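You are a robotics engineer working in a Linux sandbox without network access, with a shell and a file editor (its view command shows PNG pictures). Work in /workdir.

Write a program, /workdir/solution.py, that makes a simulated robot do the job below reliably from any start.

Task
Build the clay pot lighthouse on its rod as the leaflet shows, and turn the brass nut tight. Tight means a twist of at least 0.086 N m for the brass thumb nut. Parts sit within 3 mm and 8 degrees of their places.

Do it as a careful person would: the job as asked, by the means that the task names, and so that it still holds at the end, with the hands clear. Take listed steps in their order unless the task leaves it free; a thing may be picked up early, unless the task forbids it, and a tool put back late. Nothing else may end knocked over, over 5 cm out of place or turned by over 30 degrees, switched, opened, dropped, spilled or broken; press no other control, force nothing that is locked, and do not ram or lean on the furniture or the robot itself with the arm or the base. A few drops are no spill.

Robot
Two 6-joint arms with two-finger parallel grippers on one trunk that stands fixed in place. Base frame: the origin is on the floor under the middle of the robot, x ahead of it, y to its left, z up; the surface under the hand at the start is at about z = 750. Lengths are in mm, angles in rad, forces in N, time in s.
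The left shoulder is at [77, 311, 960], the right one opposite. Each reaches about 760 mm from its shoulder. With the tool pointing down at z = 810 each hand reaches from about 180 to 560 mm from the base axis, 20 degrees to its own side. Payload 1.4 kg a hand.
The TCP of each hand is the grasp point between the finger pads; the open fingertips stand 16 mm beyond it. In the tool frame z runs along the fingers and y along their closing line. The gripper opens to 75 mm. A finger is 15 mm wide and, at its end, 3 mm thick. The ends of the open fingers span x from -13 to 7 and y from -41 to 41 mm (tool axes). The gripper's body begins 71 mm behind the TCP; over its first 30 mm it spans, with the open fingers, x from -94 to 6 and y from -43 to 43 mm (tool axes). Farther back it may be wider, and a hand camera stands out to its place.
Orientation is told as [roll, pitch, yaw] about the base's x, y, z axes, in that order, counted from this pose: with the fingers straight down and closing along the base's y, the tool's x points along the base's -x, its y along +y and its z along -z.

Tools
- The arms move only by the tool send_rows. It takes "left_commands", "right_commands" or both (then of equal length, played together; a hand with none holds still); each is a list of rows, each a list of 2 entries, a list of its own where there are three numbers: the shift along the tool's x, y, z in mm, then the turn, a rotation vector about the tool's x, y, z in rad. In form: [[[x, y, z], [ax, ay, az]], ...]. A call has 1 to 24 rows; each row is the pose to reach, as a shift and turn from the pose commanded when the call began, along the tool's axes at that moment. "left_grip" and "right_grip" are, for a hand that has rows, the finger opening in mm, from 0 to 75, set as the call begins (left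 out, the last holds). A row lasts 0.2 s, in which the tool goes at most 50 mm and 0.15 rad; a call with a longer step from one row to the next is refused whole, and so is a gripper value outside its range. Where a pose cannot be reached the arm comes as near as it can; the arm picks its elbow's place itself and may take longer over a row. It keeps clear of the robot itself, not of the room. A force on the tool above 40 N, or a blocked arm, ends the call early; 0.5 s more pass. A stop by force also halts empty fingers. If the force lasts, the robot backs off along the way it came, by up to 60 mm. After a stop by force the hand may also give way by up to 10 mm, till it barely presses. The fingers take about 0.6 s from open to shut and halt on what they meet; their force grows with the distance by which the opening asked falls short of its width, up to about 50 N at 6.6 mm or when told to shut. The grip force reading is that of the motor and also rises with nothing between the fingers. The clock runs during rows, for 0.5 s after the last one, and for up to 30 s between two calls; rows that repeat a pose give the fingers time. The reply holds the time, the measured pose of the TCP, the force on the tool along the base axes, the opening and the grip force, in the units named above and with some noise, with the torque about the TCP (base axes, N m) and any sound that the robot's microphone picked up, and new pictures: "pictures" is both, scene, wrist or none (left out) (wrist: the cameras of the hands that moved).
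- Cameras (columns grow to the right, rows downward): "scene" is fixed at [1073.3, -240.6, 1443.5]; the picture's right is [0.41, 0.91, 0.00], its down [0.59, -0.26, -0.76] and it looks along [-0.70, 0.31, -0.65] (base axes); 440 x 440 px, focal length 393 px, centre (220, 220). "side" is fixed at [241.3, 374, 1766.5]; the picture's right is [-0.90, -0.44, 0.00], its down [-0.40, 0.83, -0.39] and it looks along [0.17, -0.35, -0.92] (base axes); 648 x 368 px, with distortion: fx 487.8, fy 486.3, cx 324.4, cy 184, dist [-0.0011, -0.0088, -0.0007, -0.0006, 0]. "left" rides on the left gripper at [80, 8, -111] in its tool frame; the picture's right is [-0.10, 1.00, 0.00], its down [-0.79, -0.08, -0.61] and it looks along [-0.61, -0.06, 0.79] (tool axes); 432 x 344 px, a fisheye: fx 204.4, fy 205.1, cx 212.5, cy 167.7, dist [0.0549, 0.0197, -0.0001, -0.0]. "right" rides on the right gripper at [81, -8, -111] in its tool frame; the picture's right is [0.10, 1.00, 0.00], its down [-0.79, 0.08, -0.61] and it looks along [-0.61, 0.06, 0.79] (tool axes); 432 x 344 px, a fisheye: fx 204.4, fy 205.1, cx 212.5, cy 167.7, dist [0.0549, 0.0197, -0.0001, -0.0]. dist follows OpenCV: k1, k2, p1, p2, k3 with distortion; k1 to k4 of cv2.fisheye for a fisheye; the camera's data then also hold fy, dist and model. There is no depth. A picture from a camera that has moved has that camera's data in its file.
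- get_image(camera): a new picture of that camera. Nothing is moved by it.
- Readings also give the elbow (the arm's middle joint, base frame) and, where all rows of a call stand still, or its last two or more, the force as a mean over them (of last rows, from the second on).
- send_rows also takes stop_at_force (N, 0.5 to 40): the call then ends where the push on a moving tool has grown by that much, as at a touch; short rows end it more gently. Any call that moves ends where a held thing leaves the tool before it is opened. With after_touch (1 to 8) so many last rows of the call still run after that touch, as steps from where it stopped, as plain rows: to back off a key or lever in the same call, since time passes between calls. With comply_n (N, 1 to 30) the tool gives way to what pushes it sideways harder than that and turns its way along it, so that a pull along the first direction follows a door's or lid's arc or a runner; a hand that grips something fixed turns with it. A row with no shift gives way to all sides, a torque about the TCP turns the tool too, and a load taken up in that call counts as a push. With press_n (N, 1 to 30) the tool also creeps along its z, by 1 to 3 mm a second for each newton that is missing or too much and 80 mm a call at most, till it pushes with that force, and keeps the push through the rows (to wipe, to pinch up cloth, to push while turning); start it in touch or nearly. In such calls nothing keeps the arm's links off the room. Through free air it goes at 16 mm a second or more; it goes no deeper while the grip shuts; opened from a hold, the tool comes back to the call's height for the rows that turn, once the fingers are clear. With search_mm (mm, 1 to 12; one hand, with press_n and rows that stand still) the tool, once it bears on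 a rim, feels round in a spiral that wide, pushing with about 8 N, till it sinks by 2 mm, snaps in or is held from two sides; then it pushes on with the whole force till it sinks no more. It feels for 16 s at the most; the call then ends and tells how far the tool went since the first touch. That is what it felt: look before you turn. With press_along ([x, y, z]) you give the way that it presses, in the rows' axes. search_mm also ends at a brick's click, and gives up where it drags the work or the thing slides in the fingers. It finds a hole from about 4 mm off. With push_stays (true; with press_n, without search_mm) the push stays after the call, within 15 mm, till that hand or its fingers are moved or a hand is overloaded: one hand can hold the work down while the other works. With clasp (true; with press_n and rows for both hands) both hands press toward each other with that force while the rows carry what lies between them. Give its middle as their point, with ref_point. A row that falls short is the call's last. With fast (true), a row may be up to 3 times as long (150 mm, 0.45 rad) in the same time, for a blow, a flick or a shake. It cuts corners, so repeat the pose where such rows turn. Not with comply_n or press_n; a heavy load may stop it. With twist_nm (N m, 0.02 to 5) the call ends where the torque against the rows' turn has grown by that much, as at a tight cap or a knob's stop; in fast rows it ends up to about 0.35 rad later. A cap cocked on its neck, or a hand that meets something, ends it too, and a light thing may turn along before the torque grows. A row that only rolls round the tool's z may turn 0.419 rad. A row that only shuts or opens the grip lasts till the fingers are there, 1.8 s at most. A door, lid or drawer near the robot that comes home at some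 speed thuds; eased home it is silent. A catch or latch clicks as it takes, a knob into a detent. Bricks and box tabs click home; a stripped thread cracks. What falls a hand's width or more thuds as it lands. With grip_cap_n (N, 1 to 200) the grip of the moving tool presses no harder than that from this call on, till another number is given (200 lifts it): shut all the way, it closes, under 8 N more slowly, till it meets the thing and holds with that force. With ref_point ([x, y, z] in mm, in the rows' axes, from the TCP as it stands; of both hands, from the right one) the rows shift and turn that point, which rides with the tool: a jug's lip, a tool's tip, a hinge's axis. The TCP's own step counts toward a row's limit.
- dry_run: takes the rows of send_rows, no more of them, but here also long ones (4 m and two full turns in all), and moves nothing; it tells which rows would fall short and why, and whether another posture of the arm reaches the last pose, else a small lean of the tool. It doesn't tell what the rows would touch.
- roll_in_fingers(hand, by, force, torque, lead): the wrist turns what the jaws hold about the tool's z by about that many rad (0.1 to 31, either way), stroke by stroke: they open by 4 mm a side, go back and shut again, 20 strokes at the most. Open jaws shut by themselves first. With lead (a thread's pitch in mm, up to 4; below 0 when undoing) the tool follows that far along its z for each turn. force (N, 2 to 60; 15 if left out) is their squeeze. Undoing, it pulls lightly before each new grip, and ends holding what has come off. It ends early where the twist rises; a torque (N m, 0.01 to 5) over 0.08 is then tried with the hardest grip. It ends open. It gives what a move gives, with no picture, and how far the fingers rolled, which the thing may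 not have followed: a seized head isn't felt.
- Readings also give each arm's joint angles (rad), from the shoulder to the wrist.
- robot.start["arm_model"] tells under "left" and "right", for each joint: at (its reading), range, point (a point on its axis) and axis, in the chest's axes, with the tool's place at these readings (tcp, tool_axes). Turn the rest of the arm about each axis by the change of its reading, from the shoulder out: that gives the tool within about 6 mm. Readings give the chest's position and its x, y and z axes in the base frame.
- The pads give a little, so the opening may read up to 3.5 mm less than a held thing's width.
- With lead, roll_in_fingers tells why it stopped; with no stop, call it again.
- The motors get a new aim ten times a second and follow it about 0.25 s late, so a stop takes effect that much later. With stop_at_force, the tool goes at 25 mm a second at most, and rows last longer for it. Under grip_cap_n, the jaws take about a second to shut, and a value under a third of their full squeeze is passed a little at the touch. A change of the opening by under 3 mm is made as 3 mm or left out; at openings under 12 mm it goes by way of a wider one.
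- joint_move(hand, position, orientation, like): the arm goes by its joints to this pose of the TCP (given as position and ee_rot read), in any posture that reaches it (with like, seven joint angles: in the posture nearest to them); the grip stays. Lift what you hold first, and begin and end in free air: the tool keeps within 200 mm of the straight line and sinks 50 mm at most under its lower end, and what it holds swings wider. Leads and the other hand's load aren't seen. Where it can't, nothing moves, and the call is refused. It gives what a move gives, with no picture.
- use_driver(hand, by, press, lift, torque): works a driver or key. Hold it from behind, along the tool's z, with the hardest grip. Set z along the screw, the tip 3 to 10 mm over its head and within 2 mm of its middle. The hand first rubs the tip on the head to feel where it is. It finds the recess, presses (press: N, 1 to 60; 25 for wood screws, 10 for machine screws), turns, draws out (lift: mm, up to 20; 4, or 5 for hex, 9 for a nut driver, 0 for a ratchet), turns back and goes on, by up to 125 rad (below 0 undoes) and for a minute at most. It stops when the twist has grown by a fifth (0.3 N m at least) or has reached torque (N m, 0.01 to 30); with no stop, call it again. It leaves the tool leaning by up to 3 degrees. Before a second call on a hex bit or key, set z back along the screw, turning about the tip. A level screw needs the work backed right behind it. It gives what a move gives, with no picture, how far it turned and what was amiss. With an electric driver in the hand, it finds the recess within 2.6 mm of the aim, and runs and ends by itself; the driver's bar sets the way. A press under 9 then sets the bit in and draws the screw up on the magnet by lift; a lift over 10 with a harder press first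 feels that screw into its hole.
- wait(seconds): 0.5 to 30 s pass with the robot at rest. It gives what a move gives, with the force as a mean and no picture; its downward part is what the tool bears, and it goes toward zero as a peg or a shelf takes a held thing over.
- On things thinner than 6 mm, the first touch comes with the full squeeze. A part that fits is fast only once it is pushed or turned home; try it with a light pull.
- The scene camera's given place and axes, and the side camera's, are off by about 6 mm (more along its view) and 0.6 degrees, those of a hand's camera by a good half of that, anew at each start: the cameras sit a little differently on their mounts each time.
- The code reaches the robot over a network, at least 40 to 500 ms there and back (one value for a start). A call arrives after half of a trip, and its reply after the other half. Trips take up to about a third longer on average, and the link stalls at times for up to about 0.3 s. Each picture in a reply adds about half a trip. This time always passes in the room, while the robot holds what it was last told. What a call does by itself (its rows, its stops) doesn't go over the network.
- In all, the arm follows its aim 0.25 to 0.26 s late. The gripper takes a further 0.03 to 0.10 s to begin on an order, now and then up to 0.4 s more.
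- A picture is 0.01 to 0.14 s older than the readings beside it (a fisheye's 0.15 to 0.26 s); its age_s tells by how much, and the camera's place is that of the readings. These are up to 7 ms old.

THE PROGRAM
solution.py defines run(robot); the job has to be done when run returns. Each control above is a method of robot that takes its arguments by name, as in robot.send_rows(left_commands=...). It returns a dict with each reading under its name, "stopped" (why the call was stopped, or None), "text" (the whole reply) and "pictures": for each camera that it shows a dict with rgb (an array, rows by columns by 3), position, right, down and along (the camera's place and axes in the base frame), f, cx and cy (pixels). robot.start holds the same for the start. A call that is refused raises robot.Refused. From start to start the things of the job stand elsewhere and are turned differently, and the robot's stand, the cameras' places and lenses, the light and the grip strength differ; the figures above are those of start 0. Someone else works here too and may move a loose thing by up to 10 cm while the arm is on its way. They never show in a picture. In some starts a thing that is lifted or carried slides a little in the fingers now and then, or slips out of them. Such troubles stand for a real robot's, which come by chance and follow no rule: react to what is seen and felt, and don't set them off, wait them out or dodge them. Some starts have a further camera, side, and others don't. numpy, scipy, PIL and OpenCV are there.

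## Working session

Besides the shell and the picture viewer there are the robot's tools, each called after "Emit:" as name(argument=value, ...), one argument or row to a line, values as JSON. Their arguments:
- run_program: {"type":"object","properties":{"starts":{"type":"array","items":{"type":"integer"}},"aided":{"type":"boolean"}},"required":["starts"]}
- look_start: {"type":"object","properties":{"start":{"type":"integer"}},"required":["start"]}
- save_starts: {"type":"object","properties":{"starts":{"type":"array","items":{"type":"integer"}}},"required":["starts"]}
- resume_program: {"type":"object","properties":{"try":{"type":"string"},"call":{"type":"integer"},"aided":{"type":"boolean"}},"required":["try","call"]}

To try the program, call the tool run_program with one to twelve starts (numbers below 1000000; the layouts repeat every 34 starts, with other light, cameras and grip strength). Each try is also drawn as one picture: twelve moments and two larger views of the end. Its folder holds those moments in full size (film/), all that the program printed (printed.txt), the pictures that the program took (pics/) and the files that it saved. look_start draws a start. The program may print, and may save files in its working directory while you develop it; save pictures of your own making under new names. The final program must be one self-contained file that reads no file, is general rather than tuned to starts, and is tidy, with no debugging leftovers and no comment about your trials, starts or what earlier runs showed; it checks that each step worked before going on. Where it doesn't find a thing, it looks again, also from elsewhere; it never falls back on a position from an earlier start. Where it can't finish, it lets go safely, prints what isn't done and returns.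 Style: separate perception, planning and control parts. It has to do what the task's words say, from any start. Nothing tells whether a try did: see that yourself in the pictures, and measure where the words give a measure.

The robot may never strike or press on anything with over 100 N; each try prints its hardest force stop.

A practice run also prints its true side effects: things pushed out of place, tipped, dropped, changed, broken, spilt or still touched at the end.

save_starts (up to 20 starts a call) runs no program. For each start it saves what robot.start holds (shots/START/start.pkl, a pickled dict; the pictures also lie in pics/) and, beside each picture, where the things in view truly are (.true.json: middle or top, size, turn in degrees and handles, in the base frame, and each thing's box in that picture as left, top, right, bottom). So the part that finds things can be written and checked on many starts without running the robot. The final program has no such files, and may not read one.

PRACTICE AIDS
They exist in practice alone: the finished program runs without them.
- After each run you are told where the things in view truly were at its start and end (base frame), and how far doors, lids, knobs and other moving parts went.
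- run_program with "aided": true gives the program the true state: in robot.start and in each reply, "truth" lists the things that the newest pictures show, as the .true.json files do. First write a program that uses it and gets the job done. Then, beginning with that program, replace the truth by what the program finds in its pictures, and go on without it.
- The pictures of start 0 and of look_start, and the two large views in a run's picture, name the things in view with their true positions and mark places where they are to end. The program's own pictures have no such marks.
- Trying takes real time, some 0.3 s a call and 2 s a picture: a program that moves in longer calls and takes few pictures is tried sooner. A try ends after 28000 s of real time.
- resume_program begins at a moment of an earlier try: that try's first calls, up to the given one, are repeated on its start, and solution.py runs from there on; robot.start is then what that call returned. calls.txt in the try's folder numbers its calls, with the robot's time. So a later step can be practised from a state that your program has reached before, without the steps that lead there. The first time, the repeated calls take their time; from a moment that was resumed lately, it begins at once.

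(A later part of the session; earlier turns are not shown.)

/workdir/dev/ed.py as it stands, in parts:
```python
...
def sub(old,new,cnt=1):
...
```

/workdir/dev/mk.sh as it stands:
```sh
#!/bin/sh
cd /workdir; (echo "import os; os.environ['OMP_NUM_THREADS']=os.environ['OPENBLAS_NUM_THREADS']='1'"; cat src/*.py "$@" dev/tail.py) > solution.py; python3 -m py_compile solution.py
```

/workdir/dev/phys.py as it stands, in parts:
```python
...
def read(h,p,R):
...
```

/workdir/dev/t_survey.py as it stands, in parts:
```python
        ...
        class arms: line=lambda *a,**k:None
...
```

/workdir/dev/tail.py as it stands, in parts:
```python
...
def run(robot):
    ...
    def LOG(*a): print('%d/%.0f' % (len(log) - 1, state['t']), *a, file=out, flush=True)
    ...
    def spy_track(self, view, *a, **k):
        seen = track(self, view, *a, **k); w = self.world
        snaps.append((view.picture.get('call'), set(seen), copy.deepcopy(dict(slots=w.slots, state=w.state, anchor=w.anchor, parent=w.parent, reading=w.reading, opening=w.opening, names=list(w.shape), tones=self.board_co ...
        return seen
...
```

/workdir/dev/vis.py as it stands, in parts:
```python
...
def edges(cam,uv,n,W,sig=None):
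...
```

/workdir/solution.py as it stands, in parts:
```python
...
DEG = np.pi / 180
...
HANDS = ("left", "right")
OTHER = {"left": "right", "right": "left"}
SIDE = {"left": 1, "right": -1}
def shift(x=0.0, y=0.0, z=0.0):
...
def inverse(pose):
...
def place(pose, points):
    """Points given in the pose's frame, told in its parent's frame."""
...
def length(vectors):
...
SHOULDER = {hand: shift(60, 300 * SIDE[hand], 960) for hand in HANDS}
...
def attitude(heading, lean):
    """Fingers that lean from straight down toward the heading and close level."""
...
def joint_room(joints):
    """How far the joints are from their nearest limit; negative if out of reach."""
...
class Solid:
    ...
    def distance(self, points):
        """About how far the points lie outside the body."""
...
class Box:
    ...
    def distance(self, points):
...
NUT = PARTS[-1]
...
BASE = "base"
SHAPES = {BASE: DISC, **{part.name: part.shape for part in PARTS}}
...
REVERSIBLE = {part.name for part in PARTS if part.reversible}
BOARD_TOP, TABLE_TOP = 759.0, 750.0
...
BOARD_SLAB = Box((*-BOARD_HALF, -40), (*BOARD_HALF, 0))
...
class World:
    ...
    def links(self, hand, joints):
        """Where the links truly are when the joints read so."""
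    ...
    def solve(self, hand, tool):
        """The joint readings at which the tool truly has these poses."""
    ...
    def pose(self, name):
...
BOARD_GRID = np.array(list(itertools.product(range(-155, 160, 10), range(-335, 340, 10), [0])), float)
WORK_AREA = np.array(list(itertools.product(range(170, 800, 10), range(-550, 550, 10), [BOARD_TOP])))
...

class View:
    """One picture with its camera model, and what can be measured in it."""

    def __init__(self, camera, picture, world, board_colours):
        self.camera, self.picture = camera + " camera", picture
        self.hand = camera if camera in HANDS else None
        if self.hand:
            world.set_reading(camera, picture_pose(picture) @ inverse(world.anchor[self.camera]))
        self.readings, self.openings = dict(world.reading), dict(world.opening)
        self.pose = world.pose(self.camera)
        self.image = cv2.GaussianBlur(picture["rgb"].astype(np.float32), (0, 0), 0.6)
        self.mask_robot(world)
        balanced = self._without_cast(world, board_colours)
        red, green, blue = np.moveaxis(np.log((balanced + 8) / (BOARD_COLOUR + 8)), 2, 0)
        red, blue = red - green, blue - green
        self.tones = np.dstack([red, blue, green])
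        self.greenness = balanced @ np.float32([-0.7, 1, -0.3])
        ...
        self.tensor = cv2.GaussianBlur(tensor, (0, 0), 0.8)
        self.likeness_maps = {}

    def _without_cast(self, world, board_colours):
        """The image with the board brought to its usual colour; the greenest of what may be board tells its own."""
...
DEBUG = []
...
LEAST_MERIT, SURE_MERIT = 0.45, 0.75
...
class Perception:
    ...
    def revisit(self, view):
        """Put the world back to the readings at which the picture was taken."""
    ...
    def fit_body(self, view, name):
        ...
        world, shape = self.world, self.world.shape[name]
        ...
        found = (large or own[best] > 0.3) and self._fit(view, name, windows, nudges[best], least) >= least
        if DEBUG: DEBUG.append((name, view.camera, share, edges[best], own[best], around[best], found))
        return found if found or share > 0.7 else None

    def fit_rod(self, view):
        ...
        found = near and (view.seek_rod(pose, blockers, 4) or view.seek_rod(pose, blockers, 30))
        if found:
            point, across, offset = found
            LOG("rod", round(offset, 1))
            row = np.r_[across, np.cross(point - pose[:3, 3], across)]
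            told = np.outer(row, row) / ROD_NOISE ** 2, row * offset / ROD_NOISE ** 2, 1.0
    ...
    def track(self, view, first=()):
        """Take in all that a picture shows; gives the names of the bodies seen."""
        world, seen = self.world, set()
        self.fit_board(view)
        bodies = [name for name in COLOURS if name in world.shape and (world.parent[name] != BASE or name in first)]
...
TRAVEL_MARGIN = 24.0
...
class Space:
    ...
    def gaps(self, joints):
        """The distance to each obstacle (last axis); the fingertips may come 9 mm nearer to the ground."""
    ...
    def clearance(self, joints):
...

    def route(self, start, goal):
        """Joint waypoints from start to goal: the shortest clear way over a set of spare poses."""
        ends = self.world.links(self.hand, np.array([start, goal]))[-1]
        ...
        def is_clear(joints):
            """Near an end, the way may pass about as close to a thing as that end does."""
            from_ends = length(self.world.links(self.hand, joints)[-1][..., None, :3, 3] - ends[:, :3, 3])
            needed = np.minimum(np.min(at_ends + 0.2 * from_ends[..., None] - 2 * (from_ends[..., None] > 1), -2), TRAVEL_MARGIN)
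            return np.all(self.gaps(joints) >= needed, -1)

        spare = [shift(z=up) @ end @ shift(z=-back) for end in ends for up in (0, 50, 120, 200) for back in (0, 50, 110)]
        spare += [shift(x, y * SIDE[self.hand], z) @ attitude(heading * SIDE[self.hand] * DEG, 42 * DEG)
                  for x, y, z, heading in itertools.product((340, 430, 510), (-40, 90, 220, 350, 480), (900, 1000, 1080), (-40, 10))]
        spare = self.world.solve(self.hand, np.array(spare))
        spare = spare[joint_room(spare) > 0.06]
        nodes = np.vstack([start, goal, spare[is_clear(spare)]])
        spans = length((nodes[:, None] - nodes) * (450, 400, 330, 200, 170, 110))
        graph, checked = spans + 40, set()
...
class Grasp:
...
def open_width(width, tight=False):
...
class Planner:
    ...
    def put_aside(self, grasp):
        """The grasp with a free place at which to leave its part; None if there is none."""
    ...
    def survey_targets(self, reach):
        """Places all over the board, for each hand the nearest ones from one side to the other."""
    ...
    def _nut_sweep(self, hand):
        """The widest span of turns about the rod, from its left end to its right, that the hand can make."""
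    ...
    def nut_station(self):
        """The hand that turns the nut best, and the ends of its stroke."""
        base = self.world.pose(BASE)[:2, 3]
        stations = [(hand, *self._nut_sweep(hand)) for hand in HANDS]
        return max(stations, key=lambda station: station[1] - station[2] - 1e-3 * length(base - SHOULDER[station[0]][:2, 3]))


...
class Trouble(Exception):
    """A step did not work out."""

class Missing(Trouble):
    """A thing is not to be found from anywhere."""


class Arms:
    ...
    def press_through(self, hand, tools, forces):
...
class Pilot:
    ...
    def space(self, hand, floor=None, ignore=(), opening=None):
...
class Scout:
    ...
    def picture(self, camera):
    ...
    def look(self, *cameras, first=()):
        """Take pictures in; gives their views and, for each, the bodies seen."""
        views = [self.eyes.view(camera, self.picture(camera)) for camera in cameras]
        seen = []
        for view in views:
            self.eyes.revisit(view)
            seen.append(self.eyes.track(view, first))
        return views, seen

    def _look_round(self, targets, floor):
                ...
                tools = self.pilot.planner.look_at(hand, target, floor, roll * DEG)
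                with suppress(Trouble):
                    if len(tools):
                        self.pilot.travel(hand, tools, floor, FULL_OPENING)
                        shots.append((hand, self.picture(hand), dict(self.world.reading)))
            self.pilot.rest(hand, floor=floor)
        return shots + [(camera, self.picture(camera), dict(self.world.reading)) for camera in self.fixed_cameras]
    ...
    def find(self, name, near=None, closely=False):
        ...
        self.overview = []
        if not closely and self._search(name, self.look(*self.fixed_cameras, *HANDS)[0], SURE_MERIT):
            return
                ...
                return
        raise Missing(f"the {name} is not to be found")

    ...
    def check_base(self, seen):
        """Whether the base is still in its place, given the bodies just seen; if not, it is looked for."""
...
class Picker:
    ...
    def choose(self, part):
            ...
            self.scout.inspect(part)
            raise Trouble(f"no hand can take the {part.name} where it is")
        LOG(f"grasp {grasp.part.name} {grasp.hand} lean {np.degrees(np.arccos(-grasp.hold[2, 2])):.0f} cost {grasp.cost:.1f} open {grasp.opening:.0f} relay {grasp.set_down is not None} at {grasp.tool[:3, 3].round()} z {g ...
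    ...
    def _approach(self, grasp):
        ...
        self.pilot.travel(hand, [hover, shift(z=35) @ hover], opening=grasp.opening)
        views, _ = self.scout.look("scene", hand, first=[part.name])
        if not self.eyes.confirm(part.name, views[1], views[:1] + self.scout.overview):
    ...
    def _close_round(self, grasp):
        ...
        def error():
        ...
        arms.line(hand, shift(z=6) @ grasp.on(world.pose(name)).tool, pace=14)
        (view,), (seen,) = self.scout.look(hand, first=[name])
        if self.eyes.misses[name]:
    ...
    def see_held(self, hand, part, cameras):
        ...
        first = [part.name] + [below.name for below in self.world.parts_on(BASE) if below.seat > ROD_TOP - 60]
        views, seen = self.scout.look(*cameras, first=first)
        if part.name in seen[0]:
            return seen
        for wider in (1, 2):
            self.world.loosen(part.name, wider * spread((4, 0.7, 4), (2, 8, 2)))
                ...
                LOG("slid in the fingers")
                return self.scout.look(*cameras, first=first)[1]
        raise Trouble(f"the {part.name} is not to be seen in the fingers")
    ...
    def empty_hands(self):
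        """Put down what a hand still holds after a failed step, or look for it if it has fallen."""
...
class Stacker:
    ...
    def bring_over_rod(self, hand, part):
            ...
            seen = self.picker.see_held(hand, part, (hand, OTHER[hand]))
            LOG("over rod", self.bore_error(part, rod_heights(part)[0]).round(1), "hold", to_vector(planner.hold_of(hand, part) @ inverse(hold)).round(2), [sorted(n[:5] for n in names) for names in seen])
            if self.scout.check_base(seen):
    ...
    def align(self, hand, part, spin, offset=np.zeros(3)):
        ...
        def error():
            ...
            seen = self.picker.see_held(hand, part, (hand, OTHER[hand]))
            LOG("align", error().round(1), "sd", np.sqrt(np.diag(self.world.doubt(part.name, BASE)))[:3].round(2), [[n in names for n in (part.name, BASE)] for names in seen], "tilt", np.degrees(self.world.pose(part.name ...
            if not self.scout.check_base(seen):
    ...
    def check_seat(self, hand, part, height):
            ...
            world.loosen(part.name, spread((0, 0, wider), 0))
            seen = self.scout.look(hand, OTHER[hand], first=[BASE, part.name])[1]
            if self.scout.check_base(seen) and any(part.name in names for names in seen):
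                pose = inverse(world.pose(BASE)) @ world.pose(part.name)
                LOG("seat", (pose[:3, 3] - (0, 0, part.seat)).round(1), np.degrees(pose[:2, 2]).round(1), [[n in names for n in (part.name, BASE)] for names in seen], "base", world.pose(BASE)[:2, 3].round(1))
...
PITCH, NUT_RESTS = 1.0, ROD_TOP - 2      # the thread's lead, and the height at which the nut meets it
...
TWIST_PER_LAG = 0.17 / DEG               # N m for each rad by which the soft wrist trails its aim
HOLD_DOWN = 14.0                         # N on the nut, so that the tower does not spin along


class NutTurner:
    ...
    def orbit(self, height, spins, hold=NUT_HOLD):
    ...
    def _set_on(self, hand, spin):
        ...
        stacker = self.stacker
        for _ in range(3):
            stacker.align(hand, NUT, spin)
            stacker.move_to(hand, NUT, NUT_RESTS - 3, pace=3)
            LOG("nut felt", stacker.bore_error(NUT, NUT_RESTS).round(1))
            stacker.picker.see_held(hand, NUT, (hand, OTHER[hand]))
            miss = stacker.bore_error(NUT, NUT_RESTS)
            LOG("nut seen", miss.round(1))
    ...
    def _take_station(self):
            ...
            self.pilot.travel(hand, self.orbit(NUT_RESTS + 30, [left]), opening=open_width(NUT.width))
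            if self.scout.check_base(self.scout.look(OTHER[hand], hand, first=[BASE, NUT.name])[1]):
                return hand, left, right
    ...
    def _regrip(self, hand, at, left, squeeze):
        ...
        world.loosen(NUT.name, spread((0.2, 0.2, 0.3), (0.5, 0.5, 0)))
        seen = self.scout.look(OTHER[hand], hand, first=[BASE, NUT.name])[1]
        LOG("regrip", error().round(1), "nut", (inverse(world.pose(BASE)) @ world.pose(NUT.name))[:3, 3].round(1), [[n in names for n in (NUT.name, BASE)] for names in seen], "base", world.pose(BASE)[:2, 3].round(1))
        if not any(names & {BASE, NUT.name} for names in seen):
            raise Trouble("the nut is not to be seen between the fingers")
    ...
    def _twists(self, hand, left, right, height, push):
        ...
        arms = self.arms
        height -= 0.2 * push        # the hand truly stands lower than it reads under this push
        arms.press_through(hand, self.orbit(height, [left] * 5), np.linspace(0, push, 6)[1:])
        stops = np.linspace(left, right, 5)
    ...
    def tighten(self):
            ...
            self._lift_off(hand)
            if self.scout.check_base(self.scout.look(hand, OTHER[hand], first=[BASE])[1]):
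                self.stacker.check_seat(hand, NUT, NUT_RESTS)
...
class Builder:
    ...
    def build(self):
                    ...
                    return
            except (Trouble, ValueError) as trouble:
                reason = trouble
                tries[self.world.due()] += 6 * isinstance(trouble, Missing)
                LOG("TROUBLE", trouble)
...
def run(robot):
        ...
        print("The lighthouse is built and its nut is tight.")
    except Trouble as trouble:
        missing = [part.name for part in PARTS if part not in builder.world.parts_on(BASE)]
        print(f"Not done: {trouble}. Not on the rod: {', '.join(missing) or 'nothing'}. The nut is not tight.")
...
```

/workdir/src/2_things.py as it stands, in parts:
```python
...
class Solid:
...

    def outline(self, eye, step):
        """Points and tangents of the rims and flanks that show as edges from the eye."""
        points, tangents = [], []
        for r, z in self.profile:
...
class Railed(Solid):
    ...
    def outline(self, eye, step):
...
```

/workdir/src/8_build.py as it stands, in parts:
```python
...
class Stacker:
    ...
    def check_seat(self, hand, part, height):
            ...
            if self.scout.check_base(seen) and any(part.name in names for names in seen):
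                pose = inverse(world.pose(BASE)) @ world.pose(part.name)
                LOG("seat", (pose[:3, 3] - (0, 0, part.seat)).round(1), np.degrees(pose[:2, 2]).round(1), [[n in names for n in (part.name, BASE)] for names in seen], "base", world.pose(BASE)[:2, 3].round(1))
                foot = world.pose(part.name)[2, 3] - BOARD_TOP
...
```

```bash
cd /workdir && cat dev/ed.py; grep -n "LOG\|DEBUG" src/*.py | cut -c1-110; echo; for f in src/*.py; do awk -v f=$f 'length>120 && $0 !~ /LOG\(/ {print f":"NR": "$0}' $f; done
```

```text
import glob
def sub(old,new,cnt=1):
    hits=[f for f in sorted(glob.glob('/workdir/src/*.py')) if old in open(f).read()]
    n=sum(open(f).read().count(old) for f in hits)
    assert n==cnt or (cnt==0 and n>0),(n,old)
    for f in hits:
        s=open(f).read().replace(old,new); open(f,'w').write(s)
def setfn(name,new,cls=None):
    """replace a whole def (method or function) by name"""
    import re
    for f in sorted(glob.glob('/workdir/src/*.py')):
        s=open(f).read(); ind=len(new)-len(new.lstrip(' '))
        ms=[m for m in re.finditer(r'^ {%d}def %s\('%(ind,name),s,re.M)]
        if cls: ms=[m for m in ms if re.findall(r'^class (\w+)',s[:m.start()],re.M)[-1:]==[cls]]
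        if not ms: continue
        assert len(ms)==1,name
        a=ms[0].start(); e=re.search(r'\n+(?= {0,%d}[^ \n)])'%ind,s[a+1:])
        b=a+1+e.start() if e else len(s.rstrip('\n'))
        open(f,'w').write(s[:a]+new.rstrip('\n')+s[b:]); return
    raise KeyError(name)
src/5_perceive.py:3:DEBUG = []
src/5_perceive.py:4:LOG = lambda *a: None
src/5_perceive.py:108:        if DEBUG: DEBUG.append((name, view.camera, share, edges[best], own[best], around
src/5_perceive.py:118:            LOG("rod", round(offset, 1))
src/5_perceive.py:306:        if DEBUG: DEBUG.append(offers)
src/5_perceive.py:307:        LOG("offers", [(name[:9], [round(offer[1], 2) for offer in offers if offer[0] ==
src/5_perceive.py:348:        LOG(f"confirm {name} merit {merit:.2f} near {near_merit:.2f} axis {best[:3, 2].r
src/5_perceive.py:369:        LOG("learn", hand, [round(outcome[0], 2) for outcome in outcomes])
src/7_arms.py:47:                LOG("short", [l for l in self.reply["text"].split("\n") if "reach" in l])
src/8_build.py:128:        LOG("found", {name: self.world.pose(name)[:3, 2:].T.round(1).tolist() for name in f
src/8_build.py:173:        LOG(f"grasp {grasp.part.name} {grasp.hand} lean {np.degrees(np.arccos(-grasp.hold[2
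src/8_build.py:221:        LOG("at grasp", error().round(1), name in seen)
src/8_build.py:230:            if squeeze < 100: LOG("width", world.opening[hand], "error", error().round(1))
src/8_build.py:274:                LOG("slid in the fingers")
src/8_build.py:288:        LOG("set down", part.name, left[:3, 2:].T.round(1), difference(tool, grasp.set_down
src/8_build.py:350:            LOG("over rod", self.bore_error(part, rod_heights(part)[0]).round(1), "hold", t
src/8_build.py:370:            LOG("align", error().round(1), "sd", np.sqrt(np.diag(self.world.doubt(part.name
src/8_build.py:385:            LOG("past", self.bore_error(part, entry - 5)[2].round(1), self.arms.reply[hand 
src/8_build.py:390:                LOG("seen past", miss.round(1))
src/8_build.py:422:            LOG("lowered", self.bore_error(part, part.seat).round(1), "short", height - par
src/8_build.py:436:                LOG("seat", (pose[:3, 3] - (0, 0, part.seat)).round(1), np.degrees(pose[:2,
src/8_build.py:486:            LOG("nut felt", stacker.bore_error(NUT, NUT_RESTS).round(1))
src/8_build.py:489:            LOG("nut seen", miss.round(1))
src/8_build.py:504:        LOG("nut down", stacker.bore_error(NUT, NUT_RESTS).round(1), "first turn", np.degre
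src/8_build.py:515:            LOG("sweep", hand, np.degrees([left, right]).round())
src/8_build.py:540:        LOG("regrip", error().round(1), "nut", (inverse(world.pose(BASE)) @ world.pose(NUT.
src/8_build.py:578:        LOG("free", np.array(idle).T.round(2).tolist())
src/8_build.py:585:                LOG("twist", (twist - offset).round(2), self.arms.reply[hand + "_force"][2]
src/8_build.py:656:                LOG("TROUBLE", trouble)

src/4_view.py:50:         points, greenest = (place(world.pose("board"), BOARD_GRID), 0.7) if "board" in world.shape else (WORK_AREA, 0.12)
src/5_perceive.py:182:         """Places beside the board where the views agree on the upright body's outline, as the cloth may share its colour."""
src/5_perceive.py:353:         if (abs(same_way) if name in REVERSIBLE else same_way) < np.cos(7 * DEG) or self.misses[name] or length(place(best, shape.middle)[0] - middle) > 5:
src/6_plan.py:31:                 balls = np.vstack([balls, np.r_[place(inverse(world.pose(hand)) @ pose, shape.middle)[0], shape.extent]])
src/6_plan.py:48:         ground = np.minimum(points[..., 2] - (self.floor or TABLE_TOP), BOARD_SLAB.distance(place(self.to_board, points)))
src/6_plan.py:86:             needed = np.minimum(np.min(at_ends + 0.2 * from_ends[..., None] - 2 * (from_ends[..., None] > 1), -2), TRAVEL_MARGIN)
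src/6_plan.py:89:         spare = [shift(z=up) @ end @ shift(z=-back) for end in ends for up in (0, 50, 120, 200) for back in (0, 50, 110)]
src/6_plan.py:91:                   for x, y, z, heading in itertools.product((340, 430, 510), (-40, 90, 220, 350, 480), (900, 1000, 1080), (-40, 10))]
src/6_plan.py:244:                 cost = min(((lean - part.lean) / 9) ** 2, 4 + abs(lean - part.lean) / 15) + ((back - part.back) / 6) ** 2
src/6_plan.py:425:         return max(stations, key=lambda station: station[1] - station[2] - 1e-3 * length(base - SHOULDER[station[0]][:2, 3]))
src/7_arms.py:34:         options = {key: value for key, value in ((hand + "_grip", opening), ("grip_cap_n", squeeze)) if value is not None}
src/8_build.py:138:         rounds += [(planner.survey_targets(1.0), (SURE_MERIT + LEAST_MERIT) / 2), (planner.survey_targets(1.5), LEAST_MERIT)]
src/8_build.py:154:         if any(BASE in names for names in seen) or any(BASE in names for names in self.look(*self.fixed_cameras, first=[BASE])[1]):
src/8_build.py:314:             aside = self.planner.put_aside(Grasp(part, hand, pose, inverse(pose) @ world.pose(hand), width, open_width(width), 0))
src/8_build.py:502:         fit = (joint_room(joints) > 0.12) & (self.pilot.space(hand, ignore=SHAPES).clearance(np.nan_to_num(joints)) > 15)
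src/8_build.py:505:         self.arms.press_through(hand, self.orbit(NUT_RESTS - 2.3, np.r_[spins, spins[-1]], hold), [3] * len(spins) + [0])
src/8_build.py:563:         """Turn in four steps while pressing down; yields the twist of each as the motors and the wrist's lag tell it."""
src/8_build.py:590:             self.arms.press_through(hand, self.orbit(height - 0.2 * HOLD_DOWN, [at] * 3), np.linspace(HOLD_DOWN, 0, 4)[1:])
```

```bash
cd /workdir && cat > /tmp/e1.py <<'E'
exec(open('dev/ed.py').read())
sub('''        points, greenest = (place(world.pose("board"), BOARD_GRID), 0.7) if "board" in world.shape else (WORK_AREA, 0.12)
''','''        if "board" in world.shape:
            points, greenest = place(world.pose("board"), BOARD_GRID), 0.7
        else:
            points, greenest = WORK_AREA, 0.12
''')
sub('''"""Places beside the board where the views agree on the upright body's outline, as the cloth may share its colour."""''',
    '''"""Places where the views agree on the upright body's outline on the cloth, which may share its colour."""''')
sub('''        if (abs(same_way) if name in REVERSIBLE else same_way) < np.cos(7 * DEG) or self.misses[name] or length(place(best, shape.middle)[0] - middle) > 5:
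''','''        turned = (abs(same_way) if name in REVERSIBLE else same_way) < np.cos(7 * DEG)
        if turned or self.misses[name] or length(place(best, shape.middle)[0] - middle) > 5:
''')
sub('''                balls = np.vstack([balls, np.r_[place(inverse(world.pose(hand)) @ pose, shape.middle)[0], shape.extent]])
''','''                middle = place(inverse(world.pose(hand)) @ pose, shape.middle)[0]
                balls = np.vstack([balls, np.r_[middle, shape.extent]])
''')
sub('''        ground = np.minimum(points[..., 2] - (self.floor or TABLE_TOP), BOARD_SLAB.distance(place(self.to_board, points)))
''','''        over_floor = points[..., 2] - (self.floor or TABLE_TOP)
        ground = np.minimum(over_floor, BOARD_SLAB.distance(place(self.to_board, points)))
''')
sub('''            from_ends = length(self.world.links(self.hand, joints)[-1][..., None, :3, 3] - ends[:, :3, 3])
            needed = np.minimum(np.min(at_ends + 0.2 * from_ends[..., None] - 2 * (from_ends[..., None] > 1), -2), TRAVEL_MARGIN)
            return np.all(self.gaps(joints) >= needed, -1)

        spare = [shift(z=up) @ end @ shift(z=-back) for end in ends for up in (0, 50, 120, 200) for back in (0, 50, 110)]
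        spare += [shift(x, y * SIDE[self.hand], z) @ attitude(heading * SIDE[self.hand] * DEG, 42 * DEG)
                  for x, y, z, heading in itertools.product((340, 430, 510), (-40, 90, 220, 350, 480), (900, 1000, 1080), (-40, 10))]
        spare = self.world.solve(self.hand, np.array(spare))
        spare = spare[joint_room(spare) > 0.06]
        nodes = np.vstack([start, goal, spare[is_clear(spare)]])
''','''            tools = self.world.links(self.hand, joints)[-1]
            from_ends = length(tools[..., None, :3, 3] - ends[:, :3, 3])[..., None]
            needed = np.min(at_ends + 0.2 * from_ends - 2 * (from_ends > 1), -2)
            return np.all(self.gaps(joints) >= np.minimum(needed, TRAVEL_MARGIN), -1)

        spare = self._spare_joints(ends)
        nodes = np.vstack([start, goal, spare[is_clear(spare)]])
''')
sub('''    def route(self, start, goal):
''','''    def _spare_joints(self, ends):
        """Joints for poses to go by: over and behind both ends of a way, and all over the arm's range."""
        side = SIDE[self.hand]
        near = itertools.product(ends, (0, 50, 120, 200), (0, 50, 110))
        far = itertools.product((340, 430, 510), (-40, 90, 220, 350, 480), (900, 1000, 1080), (-40, 10))
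        tools = [shift(z=up) @ end @ shift(z=-back) for end, up, back in near]
        tools += [shift(x, y * side, z) @ attitude(heading * side * DEG, 42 * DEG) for x, y, z, heading in far]
        joints = self.world.solve(self.hand, np.array(tools))
        return joints[joint_room(joints) > 0.06]

    def route(self, start, goal):
''')
sub('''                cost = min(((lean - part.lean) / 9) ** 2, 4 + abs(lean - part.lean) / 15) + ((back - part.back) / 6) ** 2
''','''                off = abs(lean - part.lean)
                cost = min((off / 9) ** 2, 4 + off / 15) + ((back - part.back) / 6) ** 2
''')
sub('''        base = self.world.pose(BASE)[:2, 3]
        stations = [(hand, *self._nut_sweep(hand)) for hand in HANDS]
        return max(stations, key=lambda station: station[1] - station[2] - 1e-3 * length(base - SHOULDER[station[0]][:2, 3]))
''','''        def worth(station):
            hand, left, right = station
            return left - right - 1e-3 * length((self.world.pose(BASE) - SHOULDER[hand])[:2, 3])

        return max([(hand, *self._nut_sweep(hand)) for hand in HANDS], key=worth)
''')
sub('''        options = {key: value for key, value in ((hand + "_grip", opening), ("grip_cap_n", squeeze)) if value is not None}
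''','''        options = {hand + "_grip": opening, "grip_cap_n": squeeze}
        options = {key: value for key, value in options.items() if value is not None}
''')
sub('''        rounds += [(planner.survey_targets(1.0), (SURE_MERIT + LEAST_MERIT) / 2), (planner.survey_targets(1.5), LEAST_MERIT)]
''','''        rounds.append((planner.survey_targets(1.0), (SURE_MERIT + LEAST_MERIT) / 2))
        rounds.append((planner.survey_targets(1.5), LEAST_MERIT))
''')
sub('''        if any(BASE in names for names in seen) or any(BASE in names for names in self.look(*self.fixed_cameras, first=[BASE])[1]):
            return True
''','''        if BASE in seen or BASE in self.sight(*self.fixed_cameras, first=[BASE]):
            return True
''')
sub('''        """Take pictures in; gives their views and, for each, the bodies seen."""
        views = [self.eyes.view(camera, self.picture(camera)) for camera in cameras]
        seen = []
        for view in views:
            self.eyes.revisit(view)
            seen.append(self.eyes.track(view, first))
        return views, seen
''','''        """Take pictures in, fitting the named bodies first; gives their views."""
        views = [self.eyes.view(camera, self.picture(camera)) for camera in cameras]
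        for view in views:
            self.eyes.revisit(view)
            self.eyes.track(view, first)
        return views

    def sight(self, *cameras, first):
        """Take pictures in; gives the names of the bodies seen."""
        return seen_in(self.look(*cameras, first=first))
''')
sub('''        """Take in all that a picture shows; gives the names of the bodies seen."""
        world, seen = self.world, set()
''','''        """Take in all that a picture shows, and note in the view which bodies were seen."""
        world, view.seen = self.world, set()
''')
sub('''            if found:
                seen.add(name)
        return seen
''','''            if found:
                view.seen.add(name)
''')
sub('''        self.likeness_maps = {}
''','''        self.likeness_maps = {}
        self.seen = set()      # the names of the bodies that have been made out in it
''')
sub('''class View:
''','''def seen_in(views):
    return set().union(*(view.seen for view in views))


class View:
''')
sub('self.look(*self.fixed_cameras, *HANDS)[0]','self.look(*self.fixed_cameras, *HANDS)')
sub('views, _ = self.scout.look("scene", hand, first=[part.name])','views = self.scout.look("scene", hand, first=[part.name])')
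sub('(view,), (seen,) = self.scout.look(hand, first=[name])','(view,) = self.scout.look(hand, first=[name])')
sub('LOG("at grasp", error().round(1), name in seen)','LOG("at grasp", error().round(1), name in view.seen)')
sub('''        views, seen = self.scout.look(*cameras, first=first)
        if part.name in seen[0]:
            return seen
''','''        views = self.scout.look(*cameras, first=first)
        if part.name in views[0].seen:
            return seen_in(views)
''')
sub('return self.scout.look(*cameras, first=first)[1]','return self.scout.sight(*cameras, first=first)')
sub('[sorted(n[:5] for n in names) for names in seen])','sorted(n[:5] for n in seen))')
sub('[[n in names for n in (part.name, BASE)] for names in seen]','[n in seen for n in (part.name, BASE)]',2)
sub('[[n in names for n in (NUT.name, BASE)] for names in seen]','[n in seen for n in (NUT.name, BASE)]')
sub('''            seen = self.scout.look(hand, OTHER[hand], first=[BASE, part.name])[1]
            if self.scout.check_base(seen) and any(part.name in names for names in seen):
''','''            seen = self.scout.sight(hand, OTHER[hand], first=[BASE, part.name])
            if self.scout.check_base(seen) and part.name in seen:
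''')
sub('self.scout.check_base(self.scout.look(OTHER[hand], hand, first=[BASE, NUT.name])[1])','self.scout.check_base(self.scout.sight(OTHER[hand], hand, first=[BASE, NUT.name]))')
sub('seen = self.scout.look(OTHER[hand], hand, first=[BASE, NUT.name])[1]','seen = self.scout.sight(OTHER[hand], hand, first=[BASE, NUT.name])')
sub('if not any(names & {BASE, NUT.name} for names in seen):','if not seen & {BASE, NUT.name}:')
sub('self.scout.check_base(self.scout.look(hand, OTHER[hand], first=[BASE])[1])','self.scout.check_base(self.scout.sight(hand, OTHER[hand], first=[BASE]))')
sub('''            aside = self.planner.put_aside(Grasp(part, hand, pose, inverse(pose) @ world.pose(hand), width, open_width(width), 0))
''','''            hold = inverse(pose) @ world.pose(hand)
            aside = self.planner.put_aside(Grasp(part, hand, pose, hold, width, open_width(width), 0))
''')
sub('''        fit = (joint_room(joints) > 0.12) & (self.pilot.space(hand, ignore=SHAPES).clearance(np.nan_to_num(joints)) > 15)
        spins = np.r_[spin, spins[np.cumprod(fit) > 0]]
''','''        clear = self.pilot.space(hand, ignore=SHAPES).clearance(np.nan_to_num(joints)) > 15
        spins = np.r_[spin, spins[np.cumprod(clear & (joint_room(joints) > 0.12)) > 0]]
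''')
sub('''        self.arms.press_through(hand, self.orbit(NUT_RESTS - 2.3, np.r_[spins, spins[-1]], hold), [3] * len(spins) + [0])
''','''        tools = self.orbit(NUT_RESTS - 2.3, np.r_[spins, spins[-1]], hold)
        self.arms.press_through(hand, tools, [3] * len(spins) + [0])
''')
sub('''"""Turn in four steps while pressing down; yields the twist of each as the motors and the wrist's lag tell it."""''',
    '''"""Turn in four steps while pressing down; yields each one's twist, from the motors and the wrist's lag."""''')
sub('''            self.arms.press_through(hand, self.orbit(height - 0.2 * HOLD_DOWN, [at] * 3), np.linspace(HOLD_DOWN, 0, 4)[1:])
''','''            easing = np.linspace(HOLD_DOWN, 0, 4)[1:]
            self.arms.press_through(hand, self.orbit(height - SINK * HOLD_DOWN, [at] * len(easing)), easing)
''')
sub('''        height -= 0.2 * push        # the hand truly stands lower than it reads under this push
''','''        height -= SINK * push
''')
sub('''HOLD_DOWN = 14.0                         # N on the nut, so that the tower does not spin along
''','''HOLD_DOWN = 14.0                         # N on the nut, so that the tower does not spin along
SINK = 0.2                               # mm by which the arm gives, beyond what its motors read, for each N
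''')
sub('''class Missing(Trouble):
    """A thing is not to be found from anywhere."""
''','''class DeadEnd(Trouble):
    """A step did not work out, and there is little hope that it will next time."""


MISHAPS = (Trouble, ValueError)      # the geometry refuses a pose that has no joint angles
''')
sub('raise Missing(','raise DeadEnd(')
sub('6 * isinstance(trouble, Missing)','4 * isinstance(trouble, DeadEnd)')
sub('raise Trouble(f"no hand can take','raise DeadEnd(f"no hand can take')
sub('except (Trouble, ValueError) as trouble:','except MISHAPS as trouble:')
sub('''        with suppress(Trouble):
            self.picker.empty_hands()
        for hand in HANDS:
            with suppress(Trouble):
''','''        for _ in range(3):
            with suppress(*MISHAPS):
                self.picker.empty_hands()
        for hand in HANDS:
            with suppress(*MISHAPS):
''')
sub('''    except Trouble as trouble:
        missing =''','''    except MISHAPS as trouble:
        missing =''')
sub('''        if DEBUG: DEBUG.append((name, view.camera, share, edges[best], own[best], around[best], found))
''','')
sub('''        if DEBUG: DEBUG.append(offers)
''','')
sub('''DEBUG = []
''','')
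sub('if squeeze < 100: LOG("width", world.opening[hand], "error", error().round(1))','LOG("width", world.opening[hand], "error", error().round(1))')
E
python3 /tmp/e1.py && sed -i 's/seen = track(self, view, \*a, \*\*k); w = self.world/track(self, view, *a, **k); seen = view.seen; w = self.world/; /^        return seen$/d' dev/tail.py && cat > dev/final.sh <<'E'
#!/bin/sh
cd /workdir; cat src/*.py | grep -v '^ *LOG(\|^LOG = ' > solution.py; python3 -m py_compile solution.py
awk 'length>120 {print NR": "$0}' solution.py; grep -n "LOG\|DEBUG" solution.py; wc -l solution.py
E
sh dev/final.sh; grep -n "\.look(\|\.sight(\|track(" solution.py; grep -n "track(" dev/*.py | cut -c1-150
```

```text
2447 solution.py
962:    def track(self, view, first=()):
1211:            self.track(view)
1850:            self.eyes.track(view, first)
1855:        return seen_in(self.look(*cameras, first=first))
1916:        if not closely and self._search(name, self.look(*self.fixed_cameras, *HANDS), SURE_MERIT):
1937:        if BASE in seen or BASE in self.sight(*self.fixed_cameras, first=[BASE]):
1979:        views = self.scout.look("scene", hand, first=[part.name])
1999:        (view,) = self.scout.look(hand, first=[name])
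2048:        views = self.scout.look(*cameras, first=first)
2054:                return self.scout.sight(*cameras, first=first)
2170:            self.scout.look(*self.scout.fixed_cameras, first=[BASE])
2207:            seen = self.scout.sight(hand, OTHER[hand], first=[BASE, part.name])
2292:            if self.scout.check_base(self.scout.sight(OTHER[hand], hand, first=[BASE, NUT.name])):
2310:        seen = self.scout.sight(OTHER[hand], hand, first=[BASE, NUT.name])
2376:            if self.scout.check_base(self.scout.sight(hand, OTHER[hand], first=[BASE])):
dev/t_det.py:7:    for v in V: per.revisit(v); per.track(v)
dev/t_det.py:12:    for v in V: per.revisit(v); per.track(v)
dev/t_det2.py:7:    for v in V: per.revisit(v); per.track(v)
dev/tail.py:20:    def spy_track(self, view, *a, **k):
dev/tail.py:21:        track(self, view, *a, **k); seen = view.seen; w = self.world
```

```bash
cd /workdir && cat > dev/lint.py <<'E'
import ast,collections,builtins
src=open('/workdir/solution.py').read(); T=ast.parse(src)
loads=collections.Counter()
for n in ast.walk(T):
    if isinstance(n,ast.Name) and isinstance(n.ctx,ast.Load): loads[n.id]+=1
    if isinstance(n,ast.Attribute) and isinstance(n.ctx,ast.Load): loads[n.attr]+=1
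glob=set()
for n in T.body:
    names=[]
    if isinstance(n,(ast.FunctionDef,ast.ClassDef)): names=[n.name]
    if isinstance(n,ast.Assign): names=[x.id for t in n.targets for x in ast.walk(t) if isinstance(x,ast.Name) and isinstance(x.ctx,ast.Store)]
    if isinstance(n,(ast.Import,ast.ImportFrom)): names=[(a.asname or a.name) for a in n.names]
    glob|=set(names)
    for x in names:
        if not loads[x]: print('unused global',x)
for n in ast.walk(T):
    if isinstance(n,ast.Attribute) and isinstance(n.ctx,ast.Store) and not loads[n.attr]: print('unused attr',n.attr,n.lineno)
    if isinstance(n,ast.FunctionDef):
        if not loads[n.name] and not n.name.startswith('__'): print('unused def',n.name)
        L={x.id for x in ast.walk(n) if isinstance(x,ast.Name) and isinstance(x.ctx,ast.Load)}
        S={x.id for x in ast.walk(n) if isinstance(x,ast.Name) and isinstance(x.ctx,ast.Store)}|{a.arg for a in ast.walk(n) if isinstance(a,ast.arg)}
        for x in S-L-{'_','self'}: print('unused local',n.name,x,n.lineno)
        if n.end_lineno-n.lineno>34: print('long',n.name,n.end_lineno-n.lineno)
for top in T.body:
    for n in ([top] if isinstance(top,ast.FunctionDef) else top.body if isinstance(top,ast.ClassDef) else []):
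        if not isinstance(n,ast.FunctionDef): continue
        L={x.id for x in ast.walk(n) if isinstance(x,ast.Name) and isinstance(x.ctx,ast.Load)}
        S={x.id for x in ast.walk(n) if isinstance(x,ast.Name) and isinstance(x.ctx,ast.Store)}|{a.arg for a in ast.walk(n) if isinstance(a,ast.arg)}|{x.name for x in ast.walk(n) if isinstance(x,(ast.FunctionDef,ast.ExceptHandler))}
        for x in L-S-glob-set(dir(builtins)): print('undefined',n.name,x)
E
python3 dev/lint.py; sh dev/mk.sh; cp -r src dev/vers/src_040
```

```text
unused global run
unused def run
unused local outline eye 302
unused local check_seat pose 2202
```

```bash
cd /workdir && cat > /tmp/e2.py <<'E'
exec(open('dev/ed.py').read())
sub('''                pose = inverse(world.pose(BASE)) @ world.pose(part.name)
                LOG("seat", (pose[:3, 3] - (0, 0, part.seat)).round(1),''','''                LOG("seat", ((pose := inverse(world.pose(BASE)) @ world.pose(part.name))[:3, 3] - (0, 0, part.seat)).round(1),''')
sub('''    def outline(self, eye, step):
        points, tangents = [], []
        for chain in self.chains:''','''    def outline(self, _eye, step):
        points, tangents = [], []
        for chain in self.chains:''')
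E
python3 /tmp/e2.py; sh dev/mk.sh; rm -r dev/vers/src_040; cp -r src dev/vers/src_040; df -h /workdir | tail -1; du -sh runs
```

```text
/dev/vda        252G  6.4G   75G   8% /
4.8G	runs
```

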